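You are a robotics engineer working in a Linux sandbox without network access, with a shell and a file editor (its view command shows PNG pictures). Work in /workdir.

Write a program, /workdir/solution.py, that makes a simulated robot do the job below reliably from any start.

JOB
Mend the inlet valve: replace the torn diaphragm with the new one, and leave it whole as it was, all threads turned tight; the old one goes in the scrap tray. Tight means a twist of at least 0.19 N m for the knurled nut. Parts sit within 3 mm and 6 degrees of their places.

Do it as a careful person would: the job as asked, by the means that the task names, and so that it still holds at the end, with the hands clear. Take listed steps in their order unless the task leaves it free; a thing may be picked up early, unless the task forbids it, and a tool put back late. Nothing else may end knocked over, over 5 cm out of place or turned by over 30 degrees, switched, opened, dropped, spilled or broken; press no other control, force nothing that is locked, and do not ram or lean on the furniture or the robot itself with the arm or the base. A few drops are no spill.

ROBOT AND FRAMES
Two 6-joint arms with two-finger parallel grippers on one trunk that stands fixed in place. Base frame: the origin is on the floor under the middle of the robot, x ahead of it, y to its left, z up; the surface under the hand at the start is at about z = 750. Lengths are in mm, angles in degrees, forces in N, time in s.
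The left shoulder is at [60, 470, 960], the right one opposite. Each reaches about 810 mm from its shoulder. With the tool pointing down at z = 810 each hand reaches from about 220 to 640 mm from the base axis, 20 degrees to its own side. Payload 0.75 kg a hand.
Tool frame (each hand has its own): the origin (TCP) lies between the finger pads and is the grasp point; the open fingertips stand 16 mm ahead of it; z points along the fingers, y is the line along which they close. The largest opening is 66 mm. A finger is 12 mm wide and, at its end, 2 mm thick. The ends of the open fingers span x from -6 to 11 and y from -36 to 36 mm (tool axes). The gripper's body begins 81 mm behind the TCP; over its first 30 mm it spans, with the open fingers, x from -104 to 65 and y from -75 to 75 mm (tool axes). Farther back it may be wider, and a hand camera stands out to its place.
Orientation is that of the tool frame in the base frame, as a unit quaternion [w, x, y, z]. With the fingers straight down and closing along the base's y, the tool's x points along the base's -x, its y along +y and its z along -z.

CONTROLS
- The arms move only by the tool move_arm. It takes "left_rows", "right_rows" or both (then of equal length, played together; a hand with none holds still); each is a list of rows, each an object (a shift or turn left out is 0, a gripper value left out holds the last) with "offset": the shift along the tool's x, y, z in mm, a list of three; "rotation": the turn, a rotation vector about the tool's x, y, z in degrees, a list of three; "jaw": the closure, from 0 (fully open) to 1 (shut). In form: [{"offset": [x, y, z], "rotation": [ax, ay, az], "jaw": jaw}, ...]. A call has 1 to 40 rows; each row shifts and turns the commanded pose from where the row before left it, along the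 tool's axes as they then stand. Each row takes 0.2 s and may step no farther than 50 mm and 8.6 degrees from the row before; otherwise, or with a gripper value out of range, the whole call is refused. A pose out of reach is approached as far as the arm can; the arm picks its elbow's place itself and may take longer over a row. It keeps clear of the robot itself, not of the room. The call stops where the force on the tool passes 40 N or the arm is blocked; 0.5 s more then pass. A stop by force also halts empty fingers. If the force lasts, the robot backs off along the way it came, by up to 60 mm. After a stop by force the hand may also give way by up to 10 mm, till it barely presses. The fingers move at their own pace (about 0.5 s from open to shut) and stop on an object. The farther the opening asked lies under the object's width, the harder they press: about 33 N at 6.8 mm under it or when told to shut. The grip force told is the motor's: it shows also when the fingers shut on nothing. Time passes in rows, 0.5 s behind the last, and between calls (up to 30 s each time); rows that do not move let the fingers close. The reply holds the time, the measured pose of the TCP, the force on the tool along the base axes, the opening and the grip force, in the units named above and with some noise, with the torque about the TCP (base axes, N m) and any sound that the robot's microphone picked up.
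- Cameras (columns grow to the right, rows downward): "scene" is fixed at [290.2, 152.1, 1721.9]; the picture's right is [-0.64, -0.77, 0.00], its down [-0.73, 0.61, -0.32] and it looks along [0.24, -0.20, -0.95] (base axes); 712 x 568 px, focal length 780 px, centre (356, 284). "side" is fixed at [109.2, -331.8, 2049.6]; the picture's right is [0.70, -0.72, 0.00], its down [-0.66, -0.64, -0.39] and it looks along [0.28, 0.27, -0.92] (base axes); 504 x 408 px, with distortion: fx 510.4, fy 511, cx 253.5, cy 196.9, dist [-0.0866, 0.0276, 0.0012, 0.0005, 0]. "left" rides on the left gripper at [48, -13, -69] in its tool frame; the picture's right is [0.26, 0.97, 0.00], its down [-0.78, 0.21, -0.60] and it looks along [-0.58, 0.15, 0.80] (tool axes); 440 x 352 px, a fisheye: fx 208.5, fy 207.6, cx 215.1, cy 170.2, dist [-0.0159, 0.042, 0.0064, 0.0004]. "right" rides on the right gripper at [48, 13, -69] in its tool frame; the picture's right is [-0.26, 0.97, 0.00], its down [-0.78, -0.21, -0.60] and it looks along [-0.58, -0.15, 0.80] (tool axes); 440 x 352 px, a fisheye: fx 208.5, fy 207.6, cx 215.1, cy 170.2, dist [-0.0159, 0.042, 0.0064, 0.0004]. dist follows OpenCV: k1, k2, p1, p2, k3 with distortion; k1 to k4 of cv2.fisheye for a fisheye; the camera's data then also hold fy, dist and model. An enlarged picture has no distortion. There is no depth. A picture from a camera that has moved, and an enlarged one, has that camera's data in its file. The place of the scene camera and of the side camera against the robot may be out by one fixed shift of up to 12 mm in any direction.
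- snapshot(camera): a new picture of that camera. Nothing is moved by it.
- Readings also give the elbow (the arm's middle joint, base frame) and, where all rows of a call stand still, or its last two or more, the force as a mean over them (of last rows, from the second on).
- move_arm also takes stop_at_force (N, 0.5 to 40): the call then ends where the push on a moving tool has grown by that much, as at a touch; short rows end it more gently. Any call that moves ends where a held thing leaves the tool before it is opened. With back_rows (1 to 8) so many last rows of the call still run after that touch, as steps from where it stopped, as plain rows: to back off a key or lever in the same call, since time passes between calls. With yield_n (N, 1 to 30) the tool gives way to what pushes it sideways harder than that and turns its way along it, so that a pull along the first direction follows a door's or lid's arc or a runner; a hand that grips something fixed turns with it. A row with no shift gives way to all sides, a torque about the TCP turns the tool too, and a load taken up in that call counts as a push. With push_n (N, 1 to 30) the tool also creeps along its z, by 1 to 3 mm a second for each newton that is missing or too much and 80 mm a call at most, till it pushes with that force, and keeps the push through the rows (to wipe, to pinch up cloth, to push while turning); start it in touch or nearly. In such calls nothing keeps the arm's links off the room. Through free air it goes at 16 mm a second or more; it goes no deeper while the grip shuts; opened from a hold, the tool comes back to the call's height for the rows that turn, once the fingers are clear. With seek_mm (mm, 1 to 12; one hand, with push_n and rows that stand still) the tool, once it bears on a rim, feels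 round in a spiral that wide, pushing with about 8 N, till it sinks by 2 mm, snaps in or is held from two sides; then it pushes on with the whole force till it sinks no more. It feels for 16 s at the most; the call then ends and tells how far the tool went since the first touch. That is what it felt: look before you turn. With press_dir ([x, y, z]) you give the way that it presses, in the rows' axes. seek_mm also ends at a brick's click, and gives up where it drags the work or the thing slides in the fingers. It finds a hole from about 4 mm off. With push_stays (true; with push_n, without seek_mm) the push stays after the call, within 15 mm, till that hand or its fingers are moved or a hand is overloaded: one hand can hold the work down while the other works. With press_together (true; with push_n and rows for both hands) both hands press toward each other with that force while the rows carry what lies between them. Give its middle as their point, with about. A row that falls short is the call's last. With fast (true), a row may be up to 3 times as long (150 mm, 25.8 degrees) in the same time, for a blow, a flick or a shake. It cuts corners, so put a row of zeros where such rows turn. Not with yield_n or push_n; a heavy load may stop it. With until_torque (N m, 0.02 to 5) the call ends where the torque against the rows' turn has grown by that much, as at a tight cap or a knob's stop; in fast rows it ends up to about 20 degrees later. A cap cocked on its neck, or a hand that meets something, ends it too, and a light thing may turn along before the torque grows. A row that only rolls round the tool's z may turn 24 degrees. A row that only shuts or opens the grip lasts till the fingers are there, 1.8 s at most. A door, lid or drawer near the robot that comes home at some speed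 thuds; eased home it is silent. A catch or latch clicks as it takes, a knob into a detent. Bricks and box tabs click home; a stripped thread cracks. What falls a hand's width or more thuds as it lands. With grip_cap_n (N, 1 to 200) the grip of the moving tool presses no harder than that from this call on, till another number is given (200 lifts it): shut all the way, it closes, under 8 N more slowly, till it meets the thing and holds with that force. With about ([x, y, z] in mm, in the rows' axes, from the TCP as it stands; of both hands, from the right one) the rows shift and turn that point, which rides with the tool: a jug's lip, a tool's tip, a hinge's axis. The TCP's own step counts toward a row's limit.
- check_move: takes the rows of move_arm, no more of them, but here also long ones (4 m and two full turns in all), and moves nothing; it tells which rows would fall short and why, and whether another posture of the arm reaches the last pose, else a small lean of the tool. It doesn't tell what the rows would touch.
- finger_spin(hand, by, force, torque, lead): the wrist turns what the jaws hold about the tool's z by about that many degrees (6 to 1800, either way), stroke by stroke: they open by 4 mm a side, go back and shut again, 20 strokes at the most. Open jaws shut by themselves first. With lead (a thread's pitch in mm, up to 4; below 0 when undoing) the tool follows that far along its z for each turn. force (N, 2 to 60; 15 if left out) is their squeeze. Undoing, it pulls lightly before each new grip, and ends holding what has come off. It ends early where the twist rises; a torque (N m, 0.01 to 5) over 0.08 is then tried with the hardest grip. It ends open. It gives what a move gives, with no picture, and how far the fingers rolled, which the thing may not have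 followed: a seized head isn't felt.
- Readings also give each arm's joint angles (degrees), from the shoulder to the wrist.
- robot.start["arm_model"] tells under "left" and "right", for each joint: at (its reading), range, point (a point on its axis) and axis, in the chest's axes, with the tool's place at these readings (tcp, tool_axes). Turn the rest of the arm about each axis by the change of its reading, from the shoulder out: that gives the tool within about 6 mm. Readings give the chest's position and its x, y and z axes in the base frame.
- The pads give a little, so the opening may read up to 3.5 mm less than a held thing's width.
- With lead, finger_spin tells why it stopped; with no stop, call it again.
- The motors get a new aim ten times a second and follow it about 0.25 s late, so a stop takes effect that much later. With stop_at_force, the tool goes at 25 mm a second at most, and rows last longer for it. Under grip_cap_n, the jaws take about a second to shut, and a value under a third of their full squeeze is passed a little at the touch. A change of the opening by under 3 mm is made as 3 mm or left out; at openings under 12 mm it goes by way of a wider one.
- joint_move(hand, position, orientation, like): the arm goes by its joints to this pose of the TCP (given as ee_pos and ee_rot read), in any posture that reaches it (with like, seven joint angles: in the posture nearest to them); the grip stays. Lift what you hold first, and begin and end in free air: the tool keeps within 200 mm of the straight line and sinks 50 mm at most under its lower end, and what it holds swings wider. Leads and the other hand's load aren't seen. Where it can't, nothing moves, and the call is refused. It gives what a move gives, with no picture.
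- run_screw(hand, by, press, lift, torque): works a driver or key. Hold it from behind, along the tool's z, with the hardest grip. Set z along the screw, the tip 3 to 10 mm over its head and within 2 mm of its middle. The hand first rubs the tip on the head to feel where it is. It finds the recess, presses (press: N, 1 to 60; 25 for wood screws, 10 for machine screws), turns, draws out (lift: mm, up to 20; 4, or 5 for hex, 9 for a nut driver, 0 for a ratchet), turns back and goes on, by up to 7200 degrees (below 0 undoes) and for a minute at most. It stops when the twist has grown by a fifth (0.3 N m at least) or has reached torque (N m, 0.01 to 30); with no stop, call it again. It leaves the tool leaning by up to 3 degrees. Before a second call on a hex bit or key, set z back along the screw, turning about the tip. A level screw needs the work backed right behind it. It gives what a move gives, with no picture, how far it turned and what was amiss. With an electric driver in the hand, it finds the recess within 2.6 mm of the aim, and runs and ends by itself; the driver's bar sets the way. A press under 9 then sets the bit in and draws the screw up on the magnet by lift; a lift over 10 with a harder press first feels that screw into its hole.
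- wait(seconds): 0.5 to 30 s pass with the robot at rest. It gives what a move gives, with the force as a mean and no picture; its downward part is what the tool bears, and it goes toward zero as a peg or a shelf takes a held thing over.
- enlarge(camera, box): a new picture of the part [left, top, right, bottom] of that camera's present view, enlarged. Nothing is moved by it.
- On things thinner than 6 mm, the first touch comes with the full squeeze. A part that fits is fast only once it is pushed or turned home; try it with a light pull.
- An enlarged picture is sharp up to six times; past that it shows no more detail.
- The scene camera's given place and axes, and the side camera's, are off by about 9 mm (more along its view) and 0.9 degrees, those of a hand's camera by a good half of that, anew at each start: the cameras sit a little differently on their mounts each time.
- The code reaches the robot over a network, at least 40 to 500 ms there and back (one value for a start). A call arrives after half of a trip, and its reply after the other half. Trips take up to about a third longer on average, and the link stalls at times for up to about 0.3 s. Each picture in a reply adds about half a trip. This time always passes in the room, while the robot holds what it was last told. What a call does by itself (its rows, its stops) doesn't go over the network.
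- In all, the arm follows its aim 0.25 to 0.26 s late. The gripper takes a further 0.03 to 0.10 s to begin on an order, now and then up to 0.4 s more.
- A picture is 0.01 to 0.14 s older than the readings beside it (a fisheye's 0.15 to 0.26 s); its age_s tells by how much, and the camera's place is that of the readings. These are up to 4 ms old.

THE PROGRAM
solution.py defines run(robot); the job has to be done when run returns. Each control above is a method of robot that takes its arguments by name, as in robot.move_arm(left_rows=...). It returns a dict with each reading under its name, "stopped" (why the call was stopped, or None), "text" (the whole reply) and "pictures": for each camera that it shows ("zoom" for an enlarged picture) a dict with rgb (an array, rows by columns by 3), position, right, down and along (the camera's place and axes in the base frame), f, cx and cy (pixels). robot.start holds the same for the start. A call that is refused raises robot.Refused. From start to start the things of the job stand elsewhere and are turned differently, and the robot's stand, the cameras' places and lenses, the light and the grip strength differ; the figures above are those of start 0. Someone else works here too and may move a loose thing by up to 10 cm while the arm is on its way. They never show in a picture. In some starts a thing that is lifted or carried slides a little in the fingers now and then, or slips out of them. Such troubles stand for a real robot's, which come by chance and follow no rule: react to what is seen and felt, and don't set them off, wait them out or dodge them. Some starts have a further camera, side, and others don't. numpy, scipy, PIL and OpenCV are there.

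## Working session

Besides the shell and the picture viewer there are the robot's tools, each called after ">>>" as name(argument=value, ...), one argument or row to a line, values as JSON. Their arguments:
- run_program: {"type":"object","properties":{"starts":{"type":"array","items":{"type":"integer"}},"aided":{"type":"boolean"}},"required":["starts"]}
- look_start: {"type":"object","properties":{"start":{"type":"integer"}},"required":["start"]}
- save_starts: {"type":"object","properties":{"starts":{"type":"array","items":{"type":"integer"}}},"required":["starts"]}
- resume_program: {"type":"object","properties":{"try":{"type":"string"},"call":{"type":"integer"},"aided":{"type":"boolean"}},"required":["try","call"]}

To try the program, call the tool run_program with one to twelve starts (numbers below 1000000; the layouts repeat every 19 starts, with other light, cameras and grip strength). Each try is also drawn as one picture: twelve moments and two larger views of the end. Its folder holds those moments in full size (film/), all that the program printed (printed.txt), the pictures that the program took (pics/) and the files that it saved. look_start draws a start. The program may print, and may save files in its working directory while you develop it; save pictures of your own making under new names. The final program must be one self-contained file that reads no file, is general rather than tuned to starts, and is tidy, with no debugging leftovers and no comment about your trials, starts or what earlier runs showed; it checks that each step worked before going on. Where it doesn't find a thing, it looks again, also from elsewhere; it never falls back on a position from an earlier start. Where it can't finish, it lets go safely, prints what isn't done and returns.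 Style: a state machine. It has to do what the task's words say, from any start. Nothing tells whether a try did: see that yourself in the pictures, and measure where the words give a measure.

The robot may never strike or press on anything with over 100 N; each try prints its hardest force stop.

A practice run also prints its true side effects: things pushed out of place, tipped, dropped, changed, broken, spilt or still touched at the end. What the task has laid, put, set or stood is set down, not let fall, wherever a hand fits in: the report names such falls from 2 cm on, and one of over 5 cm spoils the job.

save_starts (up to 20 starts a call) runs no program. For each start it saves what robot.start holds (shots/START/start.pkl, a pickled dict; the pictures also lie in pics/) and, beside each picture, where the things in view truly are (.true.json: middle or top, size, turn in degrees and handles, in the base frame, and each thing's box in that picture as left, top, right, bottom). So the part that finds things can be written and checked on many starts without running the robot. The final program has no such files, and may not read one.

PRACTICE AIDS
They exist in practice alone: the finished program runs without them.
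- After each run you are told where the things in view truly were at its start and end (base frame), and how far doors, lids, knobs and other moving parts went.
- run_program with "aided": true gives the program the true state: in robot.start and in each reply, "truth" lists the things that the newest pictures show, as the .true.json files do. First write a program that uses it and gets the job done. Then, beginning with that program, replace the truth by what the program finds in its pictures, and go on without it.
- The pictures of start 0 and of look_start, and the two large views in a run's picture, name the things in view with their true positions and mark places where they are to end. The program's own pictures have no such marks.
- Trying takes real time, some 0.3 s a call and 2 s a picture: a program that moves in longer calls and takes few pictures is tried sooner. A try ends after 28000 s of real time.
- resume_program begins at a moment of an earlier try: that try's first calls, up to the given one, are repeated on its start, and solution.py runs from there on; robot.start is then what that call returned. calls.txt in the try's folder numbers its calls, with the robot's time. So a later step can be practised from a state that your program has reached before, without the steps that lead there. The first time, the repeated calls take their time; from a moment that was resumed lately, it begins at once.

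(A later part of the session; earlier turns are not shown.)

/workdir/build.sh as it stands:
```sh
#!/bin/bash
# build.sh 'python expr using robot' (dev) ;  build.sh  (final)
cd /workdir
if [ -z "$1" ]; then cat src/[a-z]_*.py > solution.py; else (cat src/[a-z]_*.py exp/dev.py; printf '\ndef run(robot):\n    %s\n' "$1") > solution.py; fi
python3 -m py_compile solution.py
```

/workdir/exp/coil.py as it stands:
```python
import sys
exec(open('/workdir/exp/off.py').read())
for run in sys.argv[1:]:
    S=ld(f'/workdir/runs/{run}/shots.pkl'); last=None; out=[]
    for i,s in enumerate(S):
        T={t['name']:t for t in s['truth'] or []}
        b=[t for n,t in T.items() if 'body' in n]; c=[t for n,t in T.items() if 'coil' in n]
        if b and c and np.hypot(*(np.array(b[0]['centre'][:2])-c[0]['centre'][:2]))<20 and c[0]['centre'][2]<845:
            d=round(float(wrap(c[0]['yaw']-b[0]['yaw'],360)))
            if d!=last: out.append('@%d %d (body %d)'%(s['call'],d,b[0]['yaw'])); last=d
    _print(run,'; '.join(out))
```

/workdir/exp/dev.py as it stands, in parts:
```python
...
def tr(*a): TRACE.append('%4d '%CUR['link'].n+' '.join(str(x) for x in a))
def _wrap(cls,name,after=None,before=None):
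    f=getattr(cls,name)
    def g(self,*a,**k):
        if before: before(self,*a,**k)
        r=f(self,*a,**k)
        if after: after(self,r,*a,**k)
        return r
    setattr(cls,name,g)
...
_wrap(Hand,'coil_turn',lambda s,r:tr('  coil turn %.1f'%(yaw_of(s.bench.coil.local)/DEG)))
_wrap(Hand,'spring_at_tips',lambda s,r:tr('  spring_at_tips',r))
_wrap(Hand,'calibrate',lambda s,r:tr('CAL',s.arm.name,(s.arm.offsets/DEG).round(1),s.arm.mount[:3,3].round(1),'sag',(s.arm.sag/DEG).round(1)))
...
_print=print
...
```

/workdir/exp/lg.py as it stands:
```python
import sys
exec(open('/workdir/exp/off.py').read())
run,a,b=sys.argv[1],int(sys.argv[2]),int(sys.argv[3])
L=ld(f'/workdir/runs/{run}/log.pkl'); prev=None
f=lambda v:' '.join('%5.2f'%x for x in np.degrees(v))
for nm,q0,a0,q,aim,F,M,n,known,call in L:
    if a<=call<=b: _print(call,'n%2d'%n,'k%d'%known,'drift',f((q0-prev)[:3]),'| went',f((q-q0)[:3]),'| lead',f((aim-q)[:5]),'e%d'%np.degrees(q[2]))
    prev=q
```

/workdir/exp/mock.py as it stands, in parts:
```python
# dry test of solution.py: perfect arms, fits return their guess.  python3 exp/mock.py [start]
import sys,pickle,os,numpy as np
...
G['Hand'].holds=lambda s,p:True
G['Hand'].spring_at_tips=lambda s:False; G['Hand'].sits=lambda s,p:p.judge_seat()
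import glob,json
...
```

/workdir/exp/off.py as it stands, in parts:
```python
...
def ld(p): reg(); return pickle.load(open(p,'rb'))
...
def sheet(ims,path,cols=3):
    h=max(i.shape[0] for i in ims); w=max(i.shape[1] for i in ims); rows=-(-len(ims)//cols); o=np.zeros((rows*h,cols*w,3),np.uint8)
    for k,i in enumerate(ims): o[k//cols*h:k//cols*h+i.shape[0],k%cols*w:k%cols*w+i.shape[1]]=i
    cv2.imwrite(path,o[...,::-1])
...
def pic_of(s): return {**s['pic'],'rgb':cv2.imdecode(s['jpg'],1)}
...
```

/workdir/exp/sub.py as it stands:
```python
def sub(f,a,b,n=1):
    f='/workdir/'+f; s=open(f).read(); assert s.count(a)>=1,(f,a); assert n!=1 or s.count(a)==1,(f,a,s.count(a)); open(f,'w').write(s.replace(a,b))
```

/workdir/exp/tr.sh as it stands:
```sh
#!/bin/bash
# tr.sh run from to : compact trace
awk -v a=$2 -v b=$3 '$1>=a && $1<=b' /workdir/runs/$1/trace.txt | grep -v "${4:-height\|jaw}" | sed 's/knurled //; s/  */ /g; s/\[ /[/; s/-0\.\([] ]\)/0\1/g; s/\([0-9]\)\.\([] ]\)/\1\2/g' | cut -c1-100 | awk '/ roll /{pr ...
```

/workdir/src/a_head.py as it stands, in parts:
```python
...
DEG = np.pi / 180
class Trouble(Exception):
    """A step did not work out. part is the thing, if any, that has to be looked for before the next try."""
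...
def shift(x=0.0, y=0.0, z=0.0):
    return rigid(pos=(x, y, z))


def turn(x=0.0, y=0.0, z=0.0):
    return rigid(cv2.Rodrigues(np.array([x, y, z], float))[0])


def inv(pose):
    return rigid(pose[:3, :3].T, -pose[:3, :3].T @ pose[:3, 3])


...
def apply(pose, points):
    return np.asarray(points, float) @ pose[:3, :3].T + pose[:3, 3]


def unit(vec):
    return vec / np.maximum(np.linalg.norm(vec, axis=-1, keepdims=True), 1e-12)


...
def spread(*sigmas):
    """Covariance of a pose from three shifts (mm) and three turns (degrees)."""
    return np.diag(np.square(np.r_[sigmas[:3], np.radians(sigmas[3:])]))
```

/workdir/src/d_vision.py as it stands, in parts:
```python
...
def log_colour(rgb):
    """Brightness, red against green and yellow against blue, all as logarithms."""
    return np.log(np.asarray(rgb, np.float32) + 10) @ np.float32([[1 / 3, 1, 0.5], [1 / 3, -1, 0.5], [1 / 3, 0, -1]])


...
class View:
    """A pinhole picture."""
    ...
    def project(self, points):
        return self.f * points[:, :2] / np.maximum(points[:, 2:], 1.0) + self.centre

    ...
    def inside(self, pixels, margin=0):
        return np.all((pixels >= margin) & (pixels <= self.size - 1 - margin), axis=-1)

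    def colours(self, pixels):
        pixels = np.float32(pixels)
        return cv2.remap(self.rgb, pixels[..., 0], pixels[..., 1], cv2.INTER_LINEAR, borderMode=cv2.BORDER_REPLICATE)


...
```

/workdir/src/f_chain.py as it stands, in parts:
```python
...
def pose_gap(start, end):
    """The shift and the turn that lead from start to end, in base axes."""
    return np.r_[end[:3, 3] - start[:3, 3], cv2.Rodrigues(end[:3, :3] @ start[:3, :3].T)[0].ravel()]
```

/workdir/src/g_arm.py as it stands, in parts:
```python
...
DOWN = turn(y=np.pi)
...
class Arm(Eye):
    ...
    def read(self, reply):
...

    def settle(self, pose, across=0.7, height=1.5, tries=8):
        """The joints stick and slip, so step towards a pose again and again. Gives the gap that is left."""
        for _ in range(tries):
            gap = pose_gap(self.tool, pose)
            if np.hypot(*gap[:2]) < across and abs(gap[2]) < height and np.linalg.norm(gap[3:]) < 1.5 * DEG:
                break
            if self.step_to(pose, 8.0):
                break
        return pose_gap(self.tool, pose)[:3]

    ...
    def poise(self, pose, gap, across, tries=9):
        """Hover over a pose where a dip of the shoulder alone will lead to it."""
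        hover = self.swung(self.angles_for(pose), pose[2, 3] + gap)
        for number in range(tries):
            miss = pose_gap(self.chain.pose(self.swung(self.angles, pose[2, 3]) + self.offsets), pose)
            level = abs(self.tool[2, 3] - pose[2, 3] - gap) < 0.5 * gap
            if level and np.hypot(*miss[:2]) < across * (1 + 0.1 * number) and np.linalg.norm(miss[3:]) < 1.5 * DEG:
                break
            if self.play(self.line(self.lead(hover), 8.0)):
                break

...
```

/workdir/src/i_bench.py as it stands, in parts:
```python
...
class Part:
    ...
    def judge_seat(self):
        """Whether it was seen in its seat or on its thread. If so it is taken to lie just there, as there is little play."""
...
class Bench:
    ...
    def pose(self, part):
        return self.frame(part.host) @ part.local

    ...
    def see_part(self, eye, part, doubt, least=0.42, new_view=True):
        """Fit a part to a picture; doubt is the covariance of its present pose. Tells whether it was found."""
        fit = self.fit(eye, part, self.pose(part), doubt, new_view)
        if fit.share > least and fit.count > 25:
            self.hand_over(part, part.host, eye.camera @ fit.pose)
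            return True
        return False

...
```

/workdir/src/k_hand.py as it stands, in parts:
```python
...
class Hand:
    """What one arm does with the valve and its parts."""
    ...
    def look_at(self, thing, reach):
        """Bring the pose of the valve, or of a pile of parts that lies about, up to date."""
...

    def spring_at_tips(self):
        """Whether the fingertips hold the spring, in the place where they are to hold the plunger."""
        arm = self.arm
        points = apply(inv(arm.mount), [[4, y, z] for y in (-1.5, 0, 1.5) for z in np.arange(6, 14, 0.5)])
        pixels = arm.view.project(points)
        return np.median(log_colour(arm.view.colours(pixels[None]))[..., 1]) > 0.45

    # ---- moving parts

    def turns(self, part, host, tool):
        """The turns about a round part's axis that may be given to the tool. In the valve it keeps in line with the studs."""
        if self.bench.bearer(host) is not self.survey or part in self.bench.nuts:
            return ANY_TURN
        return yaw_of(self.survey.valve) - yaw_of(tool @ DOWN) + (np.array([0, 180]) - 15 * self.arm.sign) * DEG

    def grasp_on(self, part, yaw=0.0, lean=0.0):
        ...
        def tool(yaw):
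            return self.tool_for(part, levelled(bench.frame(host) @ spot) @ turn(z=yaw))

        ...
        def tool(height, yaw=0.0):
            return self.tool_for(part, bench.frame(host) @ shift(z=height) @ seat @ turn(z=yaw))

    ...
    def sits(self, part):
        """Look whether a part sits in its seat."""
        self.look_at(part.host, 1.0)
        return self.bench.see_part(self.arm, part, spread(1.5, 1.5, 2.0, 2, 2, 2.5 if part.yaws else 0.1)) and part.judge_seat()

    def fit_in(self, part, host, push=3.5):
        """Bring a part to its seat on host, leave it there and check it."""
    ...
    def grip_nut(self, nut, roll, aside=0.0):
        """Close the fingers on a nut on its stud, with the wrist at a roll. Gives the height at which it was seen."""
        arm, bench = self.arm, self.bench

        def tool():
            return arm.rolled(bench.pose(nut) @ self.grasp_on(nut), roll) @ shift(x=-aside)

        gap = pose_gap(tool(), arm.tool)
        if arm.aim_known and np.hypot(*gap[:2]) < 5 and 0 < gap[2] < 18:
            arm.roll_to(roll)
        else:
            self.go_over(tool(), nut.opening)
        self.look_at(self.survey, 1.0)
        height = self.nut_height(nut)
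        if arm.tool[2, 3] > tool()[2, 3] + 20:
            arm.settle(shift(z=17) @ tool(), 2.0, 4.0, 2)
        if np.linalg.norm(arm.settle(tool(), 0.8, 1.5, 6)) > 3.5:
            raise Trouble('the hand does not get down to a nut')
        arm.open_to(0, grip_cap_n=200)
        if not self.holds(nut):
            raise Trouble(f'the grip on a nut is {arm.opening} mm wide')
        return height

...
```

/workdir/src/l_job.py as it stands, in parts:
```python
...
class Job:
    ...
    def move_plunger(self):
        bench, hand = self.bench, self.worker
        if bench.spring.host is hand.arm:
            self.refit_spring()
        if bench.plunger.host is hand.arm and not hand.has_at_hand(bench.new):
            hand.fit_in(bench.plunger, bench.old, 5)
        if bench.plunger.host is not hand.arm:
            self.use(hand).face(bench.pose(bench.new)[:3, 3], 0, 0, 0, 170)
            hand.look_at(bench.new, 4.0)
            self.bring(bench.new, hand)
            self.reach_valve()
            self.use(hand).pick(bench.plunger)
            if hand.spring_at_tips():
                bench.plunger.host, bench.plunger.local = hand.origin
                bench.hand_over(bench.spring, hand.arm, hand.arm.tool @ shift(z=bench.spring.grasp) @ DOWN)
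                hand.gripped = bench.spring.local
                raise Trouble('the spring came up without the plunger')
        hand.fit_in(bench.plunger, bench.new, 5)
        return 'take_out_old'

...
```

>>> run_program(
  starts=[10,6,13,15,17,18],
  aided=true,
)

```text
start 10: the program ran to its end; ended at 1283 s after 984 calls; force stops 0; side effects: none; picture: runs/041_start10/film.png
truly, at the start (base frame, mm): inlet valve body middle [438.0, -17.0, 816.0], turned -96.0 degrees; new diaphragm middle [453.0, -206.0, 770.0], turned 138.0 degrees; valve bonnet middle [438.0, -17.0, 832.0], turned -96.0 degrees; spacer ring middle [438.0, -17.0, 819.0], turned -96.0 degrees; solenoid coil middle [427.0, -16.0, 839.0], turned -96.0 degrees; yoke plate middle [438.0, -17.0, 857.0], turned -96.0 degrees; coil plug middle [404.0, -13.0, 842.0], turned -96.0 degrees; knurled nut middle [442.0, 21.0, 869.0], turned -96.0 degrees; knurled nut middle [434.0, -55.0, 869.0], turned -96.0 degrees; inlet scrap top [417.0, 146.0, 763.0], turned -92.0 degrees; scrap tray middle [417.0, 146.0, 770.0], turned -92.0 degrees; inlet valve parts board middle [471.0, -71.0, 754.0], turned -92.0 degrees
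truly, at the end (base frame, mm): inlet valve body middle [435.0, -19.0, 816.0], turned -98.0 degrees; new diaphragm middle [435.0, -19.0, 800.0], turned -153.0 degrees; valve bonnet middle [435.0, -19.0, 832.0], turned -99.0 degrees; spacer ring middle [434.0, -20.0, 819.0], turned -98.0 degrees; solenoid coil middle [424.0, -18.0, 839.0], turned -97.0 degrees; yoke plate middle [435.0, -19.0, 857.0], turned -98.0 degrees; coil plug middle [400.0, -15.0, 842.0], turned -97.0 degrees; knurled nut middle [440.0, 19.0, 869.0], turned 177.0 degrees; knurled nut middle [429.0, -56.0, 869.0], turned 114.0 degrees; torn diaphragm middle [421.0, 145.0, 774.0], turned -62.0 degrees; inlet scrap top [417.0, 146.0, 763.0], turned -92.0 degrees; teal napkin middle [620.0, -505.0, 769.0], its own corners [[691.0, -513.0, 752.0], [665.0, -587.0, 751.0], [624.0, -536.0, 799.0], [642.0, -422.0, 751.0]], 26% lying open; scrap tray middle [417.0, 146.0, 770.0], turned -92.0 degrees; green shorts middle [702.0, 479.0, 781.0], its own corners (two of the hem, then the upper outer ends) [[742.0, 525.0, 751.0], [636.0, 506.0, 751.0], [624.0, 494.0, 784.0], [699.0, 584.0, 752.0]], the middle of its top edge [622.0, 444.0, 807.0], 22% lying open
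run_nuts_down: the knurled nut has slipped out of the fingers @660
The valve is mended, and the torn diaphragm lies in the scrap tray. @984
twists [0.39, 0.32]

start 6: the program ran to its end; ended at 1182 s after 855 calls; force stops 0; side effects: none; picture: runs/041_start6/film.png
truly, at the start (base frame, mm): inlet valve body middle [491.0, -140.0, 816.0], turned -83.0 degrees; new diaphragm middle [421.0, -267.0, 770.0], turned -145.0 degrees; valve bonnet middle [491.0, -140.0, 832.0], turned -83.0 degrees; spacer ring middle [491.0, -140.0, 819.0], turned -83.0 degrees; solenoid coil middle [480.0, -141.0, 839.0], turned -83.0 degrees; yoke plate middle [491.0, -140.0, 857.0], turned -83.0 degrees; coil plug middle [456.0, -144.0, 842.0], turned -83.0 degrees; knurled nut middle [486.0, -102.0, 869.0], turned -83.0 degrees; knurled nut middle [496.0, -178.0, 869.0], turned -83.0 degrees; inlet scrap top [463.0, 113.0, 763.0], turned -96.0 degrees; scrap tray middle [463.0, 113.0, 770.0], turned -96.0 degrees; inlet valve parts board middle [498.0, -108.0, 754.0], turned -96.0 degrees; teal napkin middle [619.0, -556.0, 769.0], its own corners [[691.0, -564.0, 752.0], [665.0, -637.0, 751.0], [624.0, -586.0, 799.0], [642.0, -472.0, 751.0]], 26% lying open
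truly, at the end (base frame, mm): inlet valve body middle [489.0, -140.0, 816.0], turned -81.0 degrees; new diaphragm middle [489.0, -139.0, 800.0], turned -24.0 degrees; valve bonnet middle [489.0, -140.0, 832.0], turned -81.0 degrees; spacer ring middle [490.0, -140.0, 819.0], turned -81.0 degrees; solenoid coil middle [478.0, -142.0, 839.0], turned -81.0 degrees; yoke plate middle [489.0, -140.0, 857.0], turned -81.0 degrees; coil plug middle [455.0, -145.0, 842.0], turned -81.0 degrees; knurled nut middle [483.0, -102.0, 869.0], turned -179.0 degrees; knurled nut middle [494.0, -177.0, 869.0], turned 173.0 degrees; torn diaphragm middle [463.0, 113.0, 774.0], turned -100.0 degrees; inlet scrap top [464.0, 113.0, 763.0], turned -96.0 degrees; teal napkin middle [619.0, -556.0, 769.0], its own corners [[691.0, -564.0, 752.0], [665.0, -637.0, 751.0], [624.0, -586.0, 799.0], [642.0, -472.0, 751.0]], 26% lying open; scrap tray middle [464.0, 113.0, 770.0], turned -96.0 degrees; inlet valve parts board middle [499.0, -107.0, 754.0], turned -96.0 degrees; green shorts middle [702.0, 428.0, 781.0], its own corners (two of the hem, then the upper outer ends) [[743.0, 475.0, 751.0], [636.0, 455.0, 751.0], [624.0, 444.0, 784.0], [699.0, 534.0, 752.0]], the middle of its top edge [622.0, 394.0, 807.0], 22% lying open
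The valve is mended, and the torn diaphragm lies in the scrap tray. @855
twists [0.31, 0.4]

start 13: the program ran to its end; ended at 1188 s after 936 calls; force stops 0; side effects: none; picture: runs/041_start13/film.png
truly, at the start (base frame, mm): inlet valve body middle [492.0, -106.0, 816.0], turned -116.0 degrees; new diaphragm middle [487.0, -376.0, 770.0], turned 169.0 degrees; valve bonnet middle [492.0, -106.0, 832.0], turned -116.0 degrees; spacer ring middle [492.0, -106.0, 819.0], turned -116.0 degrees; solenoid coil middle [481.0, -100.0, 839.0], turned -116.0 degrees; yoke plate middle [492.0, -106.0, 857.0], turned -116.0 degrees; coil plug middle [460.0, -90.0, 842.0], turned -116.0 degrees; knurled nut middle [508.0, -72.0, 869.0], turned -116.0 degrees; knurled nut middle [475.0, -140.0, 869.0], turned -116.0 degrees; inlet scrap top [448.0, 85.0, 763.0], turned -90.0 degrees; scrap tray middle [448.0, 85.0, 770.0], turned -90.0 degrees; inlet valve parts board middle [507.0, -130.0, 754.0], turned -90.0 degrees
truly, at the end (base frame, mm): inlet valve body middle [490.0, -106.0, 816.0], turned -117.0 degrees; new diaphragm middle [490.0, -106.0, 800.0], turned -113.0 degrees; valve bonnet middle [490.0, -107.0, 832.0], turned -117.0 degrees; spacer ring middle [491.0, -107.0, 819.0], turned -117.0 degrees; solenoid coil middle [480.0, -102.0, 839.0], turned -115.0 degrees; yoke plate middle [490.0, -107.0, 857.0], turned -117.0 degrees; coil plug middle [459.0, -92.0, 842.0], turned -115.0 degrees; knurled nut middle [507.0, -72.0, 869.0], turned 170.0 degrees; knurled nut middle [473.0, -140.0, 869.0], turned 118.0 degrees; torn diaphragm middle [448.0, 88.0, 774.0], turned -120.0 degrees; inlet scrap top [448.0, 85.0, 763.0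], turned -90.0 degrees; teal napkin middle [620.0, -605.0, 769.0], its own corners [[691.0, -613.0, 752.0], [665.0, -687.0, 751.0], [624.0, -636.0, 799.0], [642.0, -522.0, 751.0]], 26% lying open; inlet valve parts board middle [507.0, -130.0, 754.0], turned -90.0 degrees; scrap tray middle [448.0, 85.0, 770.0], turned -90.0 degrees; green shorts middle [702.0, 379.0, 781.0], its own corners (two of the hem, then the upper outer ends) [[742.0, 425.0, 751.0], [636.0, 406.0, 751.0], [624.0, 394.0, 784.0], [699.0, 484.0, 752.0]], the middle of its top edge [622.0, 344.0, 807.0], 22% lying open
run_nuts_down: the knurled nut is not where it was @604
The valve is mended, and the torn diaphragm lies in the scrap tray. @936
twists [0.39, 0.38]

start 15: the program ran to its end; ended at 1212 s after 909 calls; force stops 0; side effects: none; picture: runs/041_start15/film.png
truly, at the start (base frame, mm): inlet valve body middle [437.0, -82.0, 816.0], turned -88.0 degrees; new diaphragm middle [425.0, -198.0, 770.0], turned -97.0 degrees; valve bonnet middle [437.0, -82.0, 832.0], turned -88.0 degrees; spacer ring middle [437.0, -82.0, 819.0], turned -88.0 degrees; solenoid coil middle [426.0, -83.0, 839.0], turned -88.0 degrees; yoke plate middle [437.0, -82.0, 857.0], turned -88.0 degrees; coil plug middle [402.0, -83.0, 842.0], turned -88.0 degrees; knurled nut middle [436.0, -44.0, 869.0], turned -88.0 degrees; knurled nut middle [438.0, -120.0, 869.0], turned -88.0 degrees; inlet scrap top [412.0, 194.0, 763.0], turned -92.0 degrees; inlet valve parts board middle [466.0, -23.0, 754.0], turned -92.0 degrees; scrap tray middle [412.0, 194.0, 770.0], turned -92.0 degrees
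truly, at the end (base frame, mm): inlet valve body middle [432.0, -78.0, 816.0], turned -84.0 degrees; new diaphragm middle [432.0, -78.0, 800.0], turned -47.0 degrees; valve bonnet middle [433.0, -79.0, 832.0], turned -85.0 degrees; spacer ring middle [433.0, -79.0, 819.0], turned -84.0 degrees; solenoid coil middle [422.0, -80.0, 839.0], turned -84.0 degrees; yoke plate middle [433.0, -79.0, 857.0], turned -85.0 degrees; coil plug middle [398.0, -83.0, 842.0], turned -84.0 degrees; knurled nut middle [429.0, -40.0, 869.0], turned 140.0 degrees; knurled nut middle [436.0, -116.0, 869.0], turned 154.0 degrees; torn diaphragm middle [412.0, 197.0, 774.0], turned -92.0 degrees; inlet scrap top [413.0, 193.0, 763.0], turned -92.0 degrees; scrap tray middle [413.0, 193.0, 770.0], turned -92.0 degrees; teal napkin middle [619.0, -506.0, 769.0], its own corners [[691.0, -514.0, 752.0], [665.0, -587.0, 751.0], [624.0, -536.0, 799.0], [642.0, -422.0, 751.0]], 26% lying open; green shorts middle [702.0, 478.0, 781.0], its own corners (two of the hem, then the upper outer ends) [[743.0, 525.0, 751.0], [636.0, 505.0, 751.0], [624.0, 494.0, 784.0], [699.0, 584.0, 752.0]], the middle of its top edge [622.0, 444.0, 807.0], 22% lying open
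The valve is mended, and the torn diaphragm lies in the scrap tray. @909
twists [0.43, 0.39]

start 17: the program ran to its end; ended at 1537 s after 984 calls; force stops 0; side effects: none; picture: runs/041_start17/film.png
truly, at the start (base frame, mm): inlet valve body middle [536.0, -127.0, 816.0], turned -114.0 degrees; new diaphragm middle [512.0, -299.0, 770.0], turned 35.0 degrees; valve bonnet middle [536.0, -127.0, 832.0], turned -114.0 degrees; spacer ring middle [536.0, -127.0, 819.0], turned -114.0 degrees; solenoid coil middle [526.0, -122.0, 839.0], turned -114.0 degrees; yoke plate middle [536.0, -127.0, 857.0], turned -114.0 degrees; coil plug middle [504.0, -113.0, 842.0], turned -114.0 degrees; knurled nut middle [552.0, -92.0, 869.0], turned -114.0 degrees; knurled nut middle [521.0, -162.0, 869.0], turned -114.0 degrees; inlet scrap top [453.0, 51.0, 763.0], turned -12.0 degrees; scrap tray middle [453.0, 51.0, 770.0], turned -12.0 degrees; inlet valve parts board middle [510.0, -80.0, 754.0], turned -90.0 degrees
truly, at the end (base frame, mm): inlet valve body middle [533.0, -130.0, 816.0], turned -115.0 degrees; new diaphragm middle [534.0, -130.0, 800.0], turned 85.0 degrees; valve bonnet middle [534.0, -131.0, 832.0], turned -115.0 degrees; spacer ring middle [534.0, -131.0, 819.0], turned -115.0 degrees; solenoid coil middle [524.0, -126.0, 839.0], turned -116.0 degrees; yoke plate middle [534.0, -130.0, 857.0], turned -116.0 degrees; coil plug middle [503.0, -116.0, 842.0], turned -116.0 degrees; knurled nut middle [550.0, -96.0, 869.0], turned 133.0 degrees; knurled nut middle [517.0, -164.0, 869.0], turned 100.0 degrees; torn diaphragm middle [456.0, 48.0, 774.0], turned -103.0 degrees; inlet scrap top [453.0, 50.0, 763.0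], turned -12.0 degrees; teal napkin middle [619.0, -556.0, 769.0], its own corners [[691.0, -564.0, 752.0], [665.0, -637.0, 751.0], [624.0, -586.0, 799.0], [642.0, -472.0, 751.0]], 26% lying open; green shorts middle [702.0, 428.0, 781.0], its own corners (two of the hem, then the upper outer ends) [[743.0, 475.0, 751.0], [636.0, 455.0, 751.0], [624.0, 444.0, 784.0], [699.0, 534.0, 752.0]], the middle of its top edge [622.0, 394.0, 807.0], 22% lying open
run_nuts_down: the hand does not get down to a nut @717
The valve is mended, and the torn diaphragm lies in the scrap tray. @984
twists [0.38, 0.36]

start 18: the program ran to its end; ended at 1381 s after 953 calls; force stops 0; side effects: none; picture: runs/041_start18/film.png
truly, at the start (base frame, mm): inlet valve body middle [462.0, -31.0, 816.0], turned -72.0 degrees; new diaphragm middle [461.0, -263.0, 770.0], turned -175.0 degrees; valve bonnet middle [462.0, -31.0, 832.0], turned -72.0 degrees; spacer ring middle [462.0, -31.0, 819.0], turned -72.0 degrees; solenoid coil middle [451.0, -34.0, 839.0], turned -72.0 degrees; yoke plate middle [462.0, -31.0, 857.0], turned -72.0 degrees; coil plug middle [428.0, -41.0, 842.0], turned -72.0 degrees; knurled nut middle [450.0, 6.0, 869.0], turned -72.0 degrees; knurled nut middle [473.0, -67.0, 869.0], turned -72.0 degrees; inlet scrap top [401.0, 191.0, 763.0], turned -90.0 degrees; scrap tray middle [401.0, 191.0, 770.0], turned -90.0 degrees; inlet valve parts board middle [461.0, -24.0, 754.0], turned -90.0 degrees
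truly, at the end (base frame, mm): inlet valve body middle [458.0, -33.0, 816.0], turned -73.0 degrees; new diaphragm middle [458.0, -33.0, 800.0], turned -83.0 degrees; valve bonnet middle [458.0, -33.0, 832.0], turned -73.0 degrees; spacer ring middle [458.0, -32.0, 819.0], turned -73.0 degrees; solenoid coil middle [447.0, -36.0, 839.0], turned -73.0 degrees; yoke plate middle [459.0, -33.0, 857.0], turned -73.0 degrees; coil plug middle [425.0, -42.0, 842.0], turned -73.0 degrees; knurled nut middle [447.0, 3.0, 869.0], turned 178.0 degrees; knurled nut middle [469.0, -70.0, 869.0], turned 167.0 degrees; torn diaphragm middle [402.0, 189.0, 774.0], turned -119.0 degrees; inlet scrap top [401.0, 191.0, 763.0], turned -90.0 degrees; scrap tray middle [401.0, 191.0, 770.0], turned -90.0 degrees; teal napkin middle [620.0, -505.0, 769.0], its own corners [[691.0, -513.0, 752.0], [665.0, -587.0, 751.0], [624.0, -536.0, 799.0], [642.0, -422.0, 751.0]], 26% lying open; green shorts middle [702.0, 479.0, 781.0], its own corners (two of the hem, then the upper outer ends) [[742.0, 525.0, 751.0], [636.0, 506.0, 751.0], [624.0, 494.0, 784.0], [699.0, 584.0, 752.0]], the middle of its top edge [622.0, 444.0, 807.0], 22% lying open
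run_nuts_down: the hand does not get down to a nut @752
The valve is mended, and the torn diaphragm lies in the scrap tray. @953
twists [0.41, 0.39]
```

```bash
cd /workdir; grep -h "coil turn" runs/04[01]_start*/trace.txt | awk '{printf "%s ",$4}'; echo; python3 -W ignore exp/coil.py 041_start{10,6,13,15,17,18} | cut -c1-260; for r in 041_start6 041_start15 041_start17 040_start11; do echo "== $r"; awk '/STATE tighten/{f=1} /STATE scrap_old/{f=0} f&&/TWIST/{printf "\nT: "} f&&/ roll /{printf "%s ",$7} f&&/jaw 0/{printf "| "}' runs/$r/trace.txt | sed 's/0\././g'; echo; done
```

```text
-0.3 -0.4 -0.0 -0.1 -0.3 1.5 1.7 0.1 -0.2 -0.6 0.2 
041_start10 @6 0 (body -96); @599 1 (body -91); @629 0 (body -91); @847 1 (body -89)
041_start6 @6 0 (body -83)
041_start13 @6 0 (body -116); @656 -1 (body -115); @683 0 (body -115); @795 2 (body -115); @858 1 (body -115); @930 2 (body -117)
041_start15 @6 0 (body -88)
041_start17 @6 0 (body -114); @695 1 (body -109); @703 0 (body -109); @779 1 (body -109); @800 0 (body -109); @978 -1 (body -115)
041_start18 @6 0 (body -72); @678 1 (body -63); @688 0 (body -63)
== 041_start6

T: | .04 .00 .05 -.01 .04 .07 .03 .06 .07 .22 
T: | .10 .11 .12 .11 .14 .17 .21 .24 .25 .27 .33 
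T: | .20 .28 .40 
T: | .27 .31 
== 041_start15

T: | .07 .00 -.03 .06 .04 .02 .06 .03 .06 .24 
T: | .09 .11 .06 .10 .16 .15 .17 .19 .21 .26 .27 .32 
T: | .29 .39 
T: | .34 .43 
== 041_start17

T: | .05 .05 .06 .04 .08 .07 .06 .09 .11 .25 
T: | .10 .10 .11 .12 .16 .15 .19 .20 .25 .29 .33 
T: | .36 
T: | .29 .26 .26 .38 
== 040_start11

T: | .02 .05 .01 .02 .06 .07 .04 .05 .08 .27 
T: | .08 .05 .12 .11 .14 .16 .25 .27 .31 
T: | .33 .35 
T: | .23 .29 .30 
```

```bash
cd /workdir && exp/tr.sh 041_start17 680 735 "xx" | grep -v "see#.* nut "; python3 -W ignore exp/lg.py 041_start17 706 718;  exp/tr.sh 041_start18 725 765 "xx" | grep -v "see#.* nut "; python3 -W ignore exp/lg.py 041_start18 742 752
```

```text
 681 jaw 38 38.0
 684 see#143 r valve 0.73 n227 [0.1 -0.2 0 0 0 0.4]
 684 height 3.7 count 3.3
 688 settle [0.2 -0.1 0.6]
 689 jaw 0 23.8
160/0.03  692 jaw 38 37.8
 695 see#145 r valve 0.73 n224 [-0.1 -0.4 -0.2 0 0 0.2]
 695 height 3.0 count 2.4
 696 settle [0.4 -0.3 -1.3]
 697 jaw 0 23.8
159/0.05  700 jaw 38 37.8
 703 see#147 r valve 0.74 n235 [-0.1 0.1 0 0 0 0 ]
 703 height 2.2 count 1.6
 704 settle [0.2 -0.7 0.7]
 705 jaw 0 24.0
160/0.03  708 jaw 38 38.0
 711 see#149 r valve 0.75 n235 [0 -0.3 0 0 0 -0.1]
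 711 height 1.2 count 0.7
 717 settle [1.8 0.6 3 ]
 717 PRINT run_nuts_down: the hand does not get down to a nut
 717 RECOVER None
 719 jaw 50.0 50.0
 725 see#151 r valve 0.89 n299 [-0.5 1.5 -0.2 0 0.1 0.3]
 725 === STATE run_nuts_down t 1142
 725 RUN_DOWN right nut t 1142
 728 see#152 r valve 0.78 n312 [-0.2 0.1 -0.2 -0.1 0.1 0 ]
 728 height 1.3 count 0.7
 729 settle [-0.4 -0.2 0.8]
 732 settle [0.3 0.3 1.3]
 733 jaw 0 23.8
8/0.05 
706 n14 k1 drift  0.00  0.00  0.00 | went -0.03  0.32 -0.37 | lead -0.17 -0.58 -0.17 -0.13 -0.13 e45
707 n 2 k1 drift  0.00  0.00  0.00 | went  0.01  0.15 -0.31 | lead -0.04 -1.37 -0.23 -0.03 -0.50 e45
708 n 1 k1 drift  0.00  0.00  0.00 | went  0.00  0.01 -0.01 | lead -0.05 -1.39 -0.23 -0.02 -0.35 e45
709 n 3 k1 drift  0.00  0.00  0.00 | went  0.03 -0.06 -1.58 | lead -0.08 -2.28  0.04 -0.03 -0.45 e44
710 n14 k1 drift  0.00  0.00  0.00 | went  0.02 -0.24  0.36 | lead -0.10 -2.04 -0.32 -0.03 -0.24 e44
712 n 2 k1 drift -0.02 -0.05  0.01 | went -0.03  0.07  0.93 | lead -0.18 -1.90  0.84 -0.11 -0.74 e45
713 n 2 k1 drift  0.00  0.00  0.00 | went  0.02 -0.70  0.70 | lead -0.14 -2.58  0.70 -0.02 -0.78 e46
714 n 3 k1 drift  0.00  0.00  0.00 | went -0.03  0.26  0.22 | lead -0.11 -0.96  0.54 -0.04 -0.63 e46
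715 n 1 k1 drift  0.00  0.00  0.00 | went  0.00  0.36 -0.53 | lead -0.11 -1.05  0.51 -0.00 -0.87 e45
716 n 1 k1 drift  0.00  0.00  0.00 | went  0.03  0.25  0.51 | lead -0.14 -1.70  0.64  0.03 -0.36 e46
717 n 2 k1 drift  0.00  0.00  0.00 | went  0.01 -0.07  0.05 | lead -0.22 -2.73  0.17  0.07 -0.59 e46
718 n 2 k1 drift  0.00  0.00  0.00 | went -0.01 -0.42  0.51 | lead -0.03 -1.51 -0.11 -0.08 -0.06 e46
 725 see#159 r valve 0.73 n217 [-0.3 0 -0.3 -0.1 0 0 ]
 726 see#160 r nut@hand 0.54 n107 [-0.7 -0.5 0.1 -0.3 0.3 0 ]
 727 poise [-0.2 -0.3] up 3.4 elbow 62
 728 dip lag 1.2 F 1.0
 729 sink left 2.8 [0.5 -0.6] F 8.8
160/-0.01  732 jaw 38 37.8
 733 RUN_DOWN right nut t 1071
 735 see#161 r valve 0.70 n237 [0 0.3 0.7 0 0.3 0.3]
 735 see#162 r valve 0.71 n240 [0 0.3 0.8 0 0.4 0.3]
 735 height 5.0 count 5.1
 738 settle [-0.6 -0.4 1.1]
 739 jaw 0 23.2
159/0.04  743 jaw 38 38.2
 746 see#164 r valve 0.70 n235 [-0.1 0 0.1 0 0.2 -0.1]
 746 height 4.0 count 4.2
 752 settle [-2.1 -0.4 -3.4]
 752 PRINT run_nuts_down: the hand does not get down to a nut
 752 RECOVER None
 754 jaw 50.2 50.2
 760 see#166 r valve 0.78 n378 [0.4 1.6 0.1 0.1 0 -0.4]
 760 === STATE run_nuts_down t 1110
 760 RUN_DOWN right nut t 1110
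 760 RUN_DOWN right nut t 1110
 763 see#167 r valve 0.69 n298 [0 -0.1 -0.1 -0.1 0.1 -0.1]
 763 see#168 r valve 0.67 n291 [0 -0.1 -0.1 -0.1 0.2 -0.2]
 763 height 4.1 count 4.2
 764 settle [0.1 -1.1 -0.1]
 765 settle [0 0.8 0.1]
742 n 2 k1 drift  0.00  0.00  0.00 | went  0.01  0.00 -0.03 | lead  0.01 -1.02 -0.38  0.10  0.05 e62
743 n 1 k1 drift  0.00  0.00  0.00 | went -0.01  0.00  0.01 | lead  0.02 -1.02 -0.39  0.11  0.25 e62
744 n 3 k1 drift  0.00  0.00  0.00 | went -0.00 -0.01 -0.83 | lead  0.02 -2.28 -0.66  0.08 -0.04 e61
745 n14 k1 drift  0.00  0.00  0.00 | went  0.00 -0.20  0.02 | lead  0.02 -2.07 -0.67 -0.08  0.06 e61
747 n 1 k1 drift -0.04  0.00  0.07 | went  0.25 -0.31  1.14 | lead  0.12 -2.03 -0.14 -0.07  0.03 e63
748 n 2 k1 drift  0.00  0.00  0.00 | went -0.00  0.32 -0.21 | lead -0.26 -0.25 -0.99  0.01  0.23 e62
749 n 3 k1 drift  0.00  0.00  0.00 | went -0.12  0.10 -0.75 | lead -0.15 -2.36 -0.32  0.04 -0.37 e62
750 n 1 k1 drift  0.00  0.00  0.00 | went -0.04 -0.43  0.82 | lead -0.01 -2.12  0.01  0.04 -0.02 e62
751 n 2 k1 drift  0.00  0.00  0.00 | went  0.14  0.31 -0.06 | lead  0.13 -0.35 -0.72  0.02 -0.00 e62
752 n 3 k1 drift  0.00  0.00  0.00 | went -0.18 -0.47 -0.13 | lead -0.07 -1.85 -0.69  0.04  0.25 e62
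```

```bash
cd /workdir && cat > exp/spring.py <<'E'
import sys
exec(open('/workdir/exp/off.py').read())
ims=[]
for run in sys.argv[1:]:
    S=ld(f'/workdir/runs/{run}/shots.pkl'); out=[]
    for tag,z0 in(('plunger',26.5),('new diaphragm',40.1)):
        i=[i for i,s in enumerate(S) if s['tag']==tag][-1]; s=S[i]; v=View(pic_of(s))
        def val(dz,dx=0):
            pts=apply(s['fit'].pose@shift(dx,0,z0+dz),[[x,y,z] for x in(-2,2) for y in(-2,2) for z in np.arange(2,10,.5)])
            c=log_colour(v.colours(v.project(pts)[None]))[0,:,1]; return np.percentile(c,[50,75])
        out.append('%s %s below %s'%(tag[:3],val(0),val(-16)))
        if tag!='plunger': ims.append(cv2.resize(pic_of(s)['rgb'],(200,200),interpolation=cv2.INTER_AREA))
    _print(run,*out)
sheet(ims,'/tmp/o.png',6)
E
python3 -W ignore exp/spring.py 039_start{1,3,5,8,9,16} 040_start{2,7,11,12,14} 041_start{10,6,13,15,17,18}; grep -c "spring_at_tips True" runs/0{39,40,41}*/trace.txt | grep -v ":0"
```

```text
039_start1 plu [0.63 0.77] below [0.26 0.74] new [0.75 0.79] below [0.13 0.53]
039_start3 plu [0.35 0.7 ] below [0.73 0.84] new [0.65 0.76] below [0.62 0.74]
039_start5 plu [0.62 0.76] below [0.32 0.78] new [0.51 0.76] below [0.18 0.68]
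039_start8 plu [0.58 0.72] below [0.61 0.77] new [0.66 0.79] below [0.13 0.63]
039_start9 plu [0.66 0.75] below [0.33 0.69] new [0.69 0.84] below [0.62 0.82]
039_start16 plu [0.66 0.76] below [0.43 0.66] new [0.64 0.89] below [0.18 0.75]
040_start2 plu [0.63 0.83] below [0.46 0.79] new [0.68 0.79] below [0.29 0.64]
040_start7 plu [0.63 0.75] below [0.3  0.68] new [0.78 0.91] below [0.41 0.8 ]
040_start11 plu [0.56 0.65] below [0.55 0.63] new [0.79 0.93] below [0.68 0.83]
040_start12 plu [0.58 0.78] below [0.73 0.83] new [0.65 0.79] below [0.1  0.61]
040_start14 plu [0.53 0.67] below [0.39 0.68] new [0.61 0.7 ] below [0.07 0.51]
041_start10 plu [0.53 0.8 ] below [0.63 0.82] new [0.62 0.77] below [0.31 0.7 ]
041_start6 plu [0.6  0.77] below [0.7  0.79] new [0.6  0.79] below [0.32 0.71]
041_start13 plu [0.66 0.81] below [0.28 0.74] new [0.75 0.91] below [0.12 0.6 ]
041_start15 plu [0.7  0.84] below [0.66 0.77] new [0.62 0.87] below [0.68 0.73]
041_start17 plu [0.57 0.79] below [0.46 0.76] new [0.7  0.79] below [0.11 0.66]
041_start18 plu [0.26 0.49] below [0.36 0.47] new [0.38 0.55] below [-0.19  0.29]
```

View /tmp/o.png

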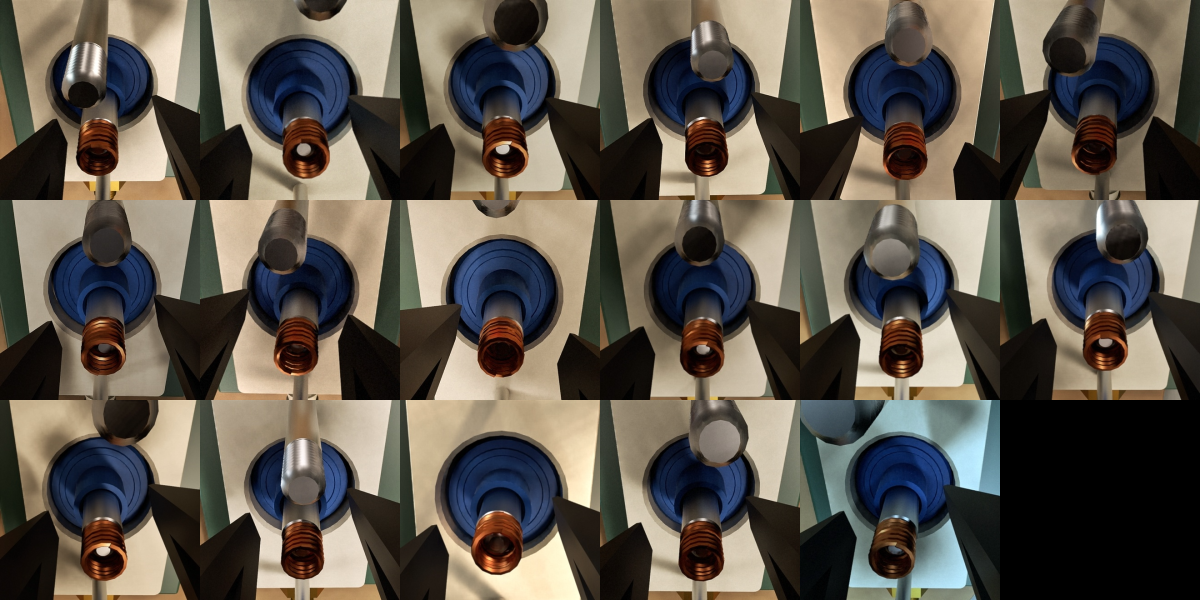

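```bash
cd /workdir && grep -l "spring_at_tips True" runs/*/trace.txt; cat > exp/spring.py <<'E'
import sys
exec(open('/workdir/exp/off.py').read())
ims=[]
def red(v,pose,z):
    side=unit(inv(pose)[:2,3]); pts=[np.r_[5*side+y*side[::-1]*[1,-1],z+h] for y in(-1.5,0,1.5) for h in np.arange(-4,4,.5)]
    px=v.project(apply(pose,pts)); 
    return np.median(log_colour(v.colours(px[None]))[...,1]) if v.inside(px).mean()>.5 else np.nan
for run in sys.argv[1:]:
    S=ld(f'/workdir/runs/{run}/shots.pkl'); out=[]
    for tag,z0,k in(('plunger@hand',0,0),('plunger',0,-1),('new diaphragm',13.6,-1)):
        I=[i for i,s in enumerate(S) if s['tag']==tag]
        if not I: continue
        s=S[I[k]]; v=View(pic_of(s)); p=(s['guess'] if k==0 else s['fit'].pose)@shift(z=z0)
        out.append('%.2f/%.2f'%(red(v,p,20),red(v,p,33)))
        if k==0: ims.append(cv2.resize(pic_of(s)['rgb'],(150,150),interpolation=cv2.INTER_AREA)); out.append('(%.2f)'%s['fit'].share)
    _print(run,*out)
sheet(ims,'/tmp/o.png',7)
E
python3 -W ignore exp/spring.py 038_start{0,4} 039_start{1,3,5,8,9,16} 040_start{2,7,11,12,14} 041_start{10,6,13,15,17,18}
```

```text
038_start0 0.13/0.81 (0.57) 0.08/0.79 0.08/0.80
038_start4 0.15/0.78 (0.68) 0.09/0.76 0.08/0.73
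039_start1 0.15/0.76 (0.66) 0.23/0.82 0.12/0.79
039_start3 0.09/0.79 (0.71) -0.06/0.83 0.02/0.74
039_start5 0.14/0.80 (0.64) 0.14/0.77 0.08/0.79
039_start8 0.11/0.80 (0.45) 0.15/0.73 0.07/0.79
039_start9 0.13/0.94 (0.63) 0.09/0.72 0.08/0.88
039_start16 0.13/0.87 (0.66) 0.10/0.71 0.06/0.89
040_start2 0.10/0.79 (0.64) 0.11/0.82 0.05/0.72
040_start7 0.14/0.98 (0.79) 0.13/0.68 0.12/0.91
040_start11 0.21/1.04 (0.73) 0.05/0.62 0.09/0.87
040_start12 0.11/0.73 (0.61) 0.05/0.85 0.07/0.77
040_start14 0.09/0.70 (0.58) 0.07/0.66 0.06/0.69
041_start10 0.08/0.77 (0.66) 0.13/0.84 0.06/0.77
041_start6 0.16/0.85 (0.69) 0.03/0.72 0.11/0.82
041_start13 0.13/0.77 (0.59) 0.11/0.75 0.10/0.83
041_start15 0.09/0.77 (0.72) 0.14/0.78 -0.08/0.73
041_start17 0.10/0.78 (0.52) 0.08/0.79 0.04/0.75
041_start18 -0.18/0.47 (0.73) -0.29/0.50 -0.21/0.50
```

View /tmp/o.png

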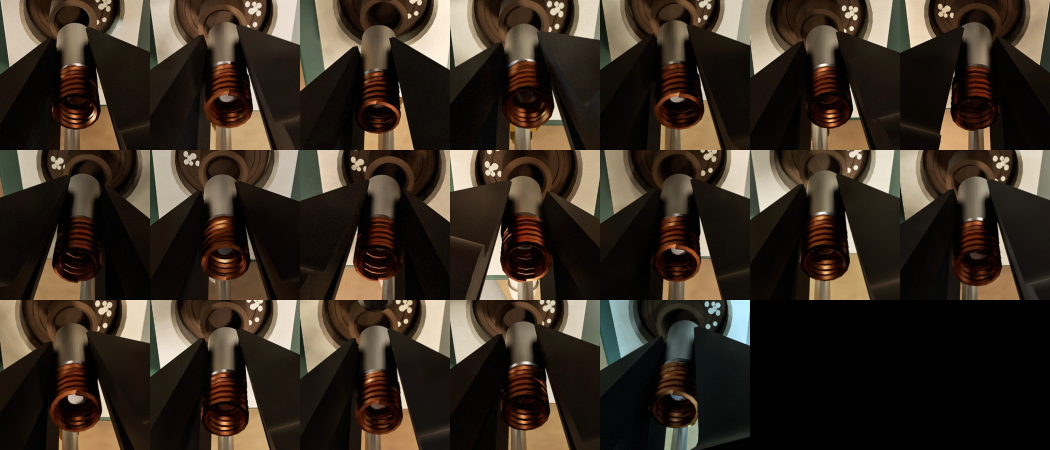

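```bash
cd /workdir && cat > /tmp/fix4.py <<'E'
exec(open('/workdir/exp/sub.py').read())
K='src/k_hand.py'; J='src/l_job.py'; B='src/i_bench.py'; A='src/g_arm.py'
a=open('/workdir/'+K).read()
i=a.index("    def spring_at_tips(self):"); j=a.index("    # ---- moving parts")
a=a[:i]+'''    def spring_shows(self):
        """Whether the latest view shows the spring on top of the plunger: copper is much redder than steel."""
        view, pose = self.arm.view, inv(self.arm.camera) @ self.bench.pose(self.bench.plunger)
        facing = pose @ turn(z=np.arctan2(*inv(pose)[1::-1, 3]))
        patch = np.array([[5, y, z] for y in (-1.5, 0, 1.5) for z in np.arange(-4, 4, 0.5)])
        steel, copper = (np.median(log_colour(view.colours(view.project(apply(facing @ shift(z=height), patch))[None]))[..., 1])
                         for height in (20, 33))
        return copper - steel > 0.3

    def check_plunger(self):
        """A plunger that slips may leave its spring between the fingertips."""
        arm, bench = self.arm, self.bench
        if self.spring_shows():
            return
        bench.plunger.host, bench.plunger.local = self.origin
        fit = max((bench.fit(arm, bench.spring, arm.tool @ shift(1.5, 0, depth) @ DOWN, spread(1, 0.7, 2, 2, 3, 0.1))
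                   for depth in range(5, 28, 3)), key=lambda fit: fit.share * fit.count)
        if fit.share > 0.4:
            bench.spring.host, bench.spring.local = arm, fit.pose
            self.gripped, self.origin = fit.pose, (bench.plunger, bench.spring.seat)
            raise Trouble('the spring came up without the plunger')
        bench.plunger.host, bench.plunger.local = arm, self.gripped

'''+a[j:]
open('/workdir/'+K,'w').write(a)
sub(K,'''        """Look whether a part sits in its seat."""
        self.look_at(part.host, 1.0)
        return self.bench.see_part(self.arm, part, spread(1.5, 1.5, 2.0, 2, 2, 2.5 if part.yaws else 0.1)) and part.judge_seat()
''','''        """Look whether a part sits in its seat, with the spring on top if it bears that."""
        bench = self.bench
        self.look_at(part.host, 1.0)
        return (bench.see_part(self.arm, part, spread(1.5, 1.5, 2.0, 2, 2, 2.5 if part.yaws else 0.1)) and part.judge_seat()
                and (part not in (bench.plunger, bench.new) or self.spring_shows()))
''')
a=open('/workdir/'+J).read()
i=a.index("            if hand.spring_at_tips():"); j=a.index("        hand.fit_in(bench.plunger, bench.new, 5)")
a=a[:i]+"            hand.check_plunger()\n"+a[j:]
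open('/workdir/'+J,'w').write(a)
sub(A,'''        for _ in range(tries):
            gap = pose_gap(self.tool, pose)
            if np.hypot(*gap[:2]) < across and abs(gap[2]) < height and np.linalg.norm(gap[3:]) < 1.5 * DEG:
''','''        for number in range(tries):
            gap = pose_gap(self.tool, pose) / max(0.7 + 0.12 * number, 1)
            if np.hypot(*gap[:2]) < across and abs(gap[2]) < height and np.linalg.norm(gap[3:]) < 1.5 * DEG:
''')
sub(A,"height=1.5, tries=8):","height=1.5, tries=11):")
sub(K,"arm.settle(tool(), 0.8, 1.5, 6)","arm.settle(tool(), 0.8, 1.5)")
D='exp/dev.py'
sub(D,"_wrap(Hand,'spring_at_tips',lambda s,r:tr('  spring_at_tips',r))","_wrap(Hand,'spring_shows',lambda s,r:tr('  spring_shows',r))")
sub('exp/mock.py',"G['Hand'].spring_at_tips=lambda s:False","G['Hand'].spring_shows=lambda s:True")
open('/workdir/'+D,'a').write('''def grip_high(job,heights):
    pick=Hand.pick
    def p(s,part,*a):
        if part is job.bench.plunger and part.host is not s.arm and heights:
            part.local=part.seat@shift(z=heights.pop(0)); pick(s,part,*a); s.origin=s.origin[0],part.seat
        else: pick(s,part,*a)
    Hand.pick=p; return job
''')
E
python3 /tmp/fix4.py && ./build.sh "drive(begin(robot))" && python3 -W ignore exp/mock.py 6; f=$(ls runs/041_start18/s*_move_plunger.pkl); echo $f; ./build.sh "drive(grip_high(load(robot,'/workdir/$f'),[22,10,17]),'take_out_old')"
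```

```text
The valve is mended, and the torn diaphragm lies in the scrap tray. @741
twists [0.35, 0.35]
mock 6 t 1087 calls 741
runs/041_start18/s0390_move_plunger.pkl
```

>>> resume_program(
  try="041_start18",
  call=390,
  aided=true,
)

```text
start 18: the program ran to its end; ended at 707 s after 83 calls; force stops 0; side effects: none; picture: runs/042_start18/film.png
truly, at the start (base frame, mm): inlet valve body middle [462.0, -31.0, 816.0], turned -72.0 degrees; new diaphragm middle [461.0, -263.0, 770.0], turned -175.0 degrees; valve bonnet middle [462.0, -31.0, 832.0], turned -72.0 degrees; spacer ring middle [462.0, -31.0, 819.0], turned -72.0 degrees; solenoid coil middle [451.0, -34.0, 839.0], turned -72.0 degrees; yoke plate middle [462.0, -31.0, 857.0], turned -72.0 degrees; coil plug middle [428.0, -41.0, 842.0], turned -72.0 degrees; knurled nut middle [450.0, 6.0, 869.0], turned -72.0 degrees; knurled nut middle [473.0, -67.0, 869.0], turned -72.0 degrees; inlet scrap top [401.0, 191.0, 763.0], turned -90.0 degrees; scrap tray middle [401.0, 191.0, 770.0], turned -90.0 degrees; inlet valve parts board middle [461.0, -24.0, 754.0], turned -90.0 degrees
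truly, at the end (base frame, mm): inlet valve body middle [424.0, -64.0, 816.0], turned -66.0 degrees; new diaphragm middle [460.0, -264.0, 770.0], turned -175.0 degrees; plunger middle [461.0, -264.0, 789.0], turned 180.0 degrees; return spring middle [462.0, -264.0, 805.0], turned 180.0 degrees; valve bonnet middle [275.0, -145.0, 781.0], turned -120.0 degrees; spacer ring middle [275.0, -145.0, 768.0], turned -120.0 degrees; solenoid coil middle [265.0, -254.0, 765.0], turned -90.0 degrees; yoke plate middle [437.0, -421.0, 754.0], turned 180.0 degrees; coil plug middle [242.0, -254.0, 768.0], turned -90.0 degrees; knurled nut middle [387.0, -232.0, 766.0], turned 36.0 degrees; knurled nut middle [525.0, -384.0, 757.0], turned 4.0 degrees; torn diaphragm middle [423.0, -65.0, 800.0], turned -66.0 degrees; inlet scrap top [400.0, 190.0, 763.0], turned -90.0 degrees; inlet valve parts board middle [460.0, -25.0, 754.0], turned -90.0 degrees; teal napkin middle [620.0, -505.0, 769.0], its own corners [[691.0, -513.0, 752.0], [665.0, -587.0, 751.0], [624.0, -536.0, 799.0], [642.0, -422.0, 751.0]], 26% lying open; inlet valve leaflet middle [768.0, -116.0, 883.0], turned -84.0 degrees
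move_plunger: the spring came up without the plunger @413
```

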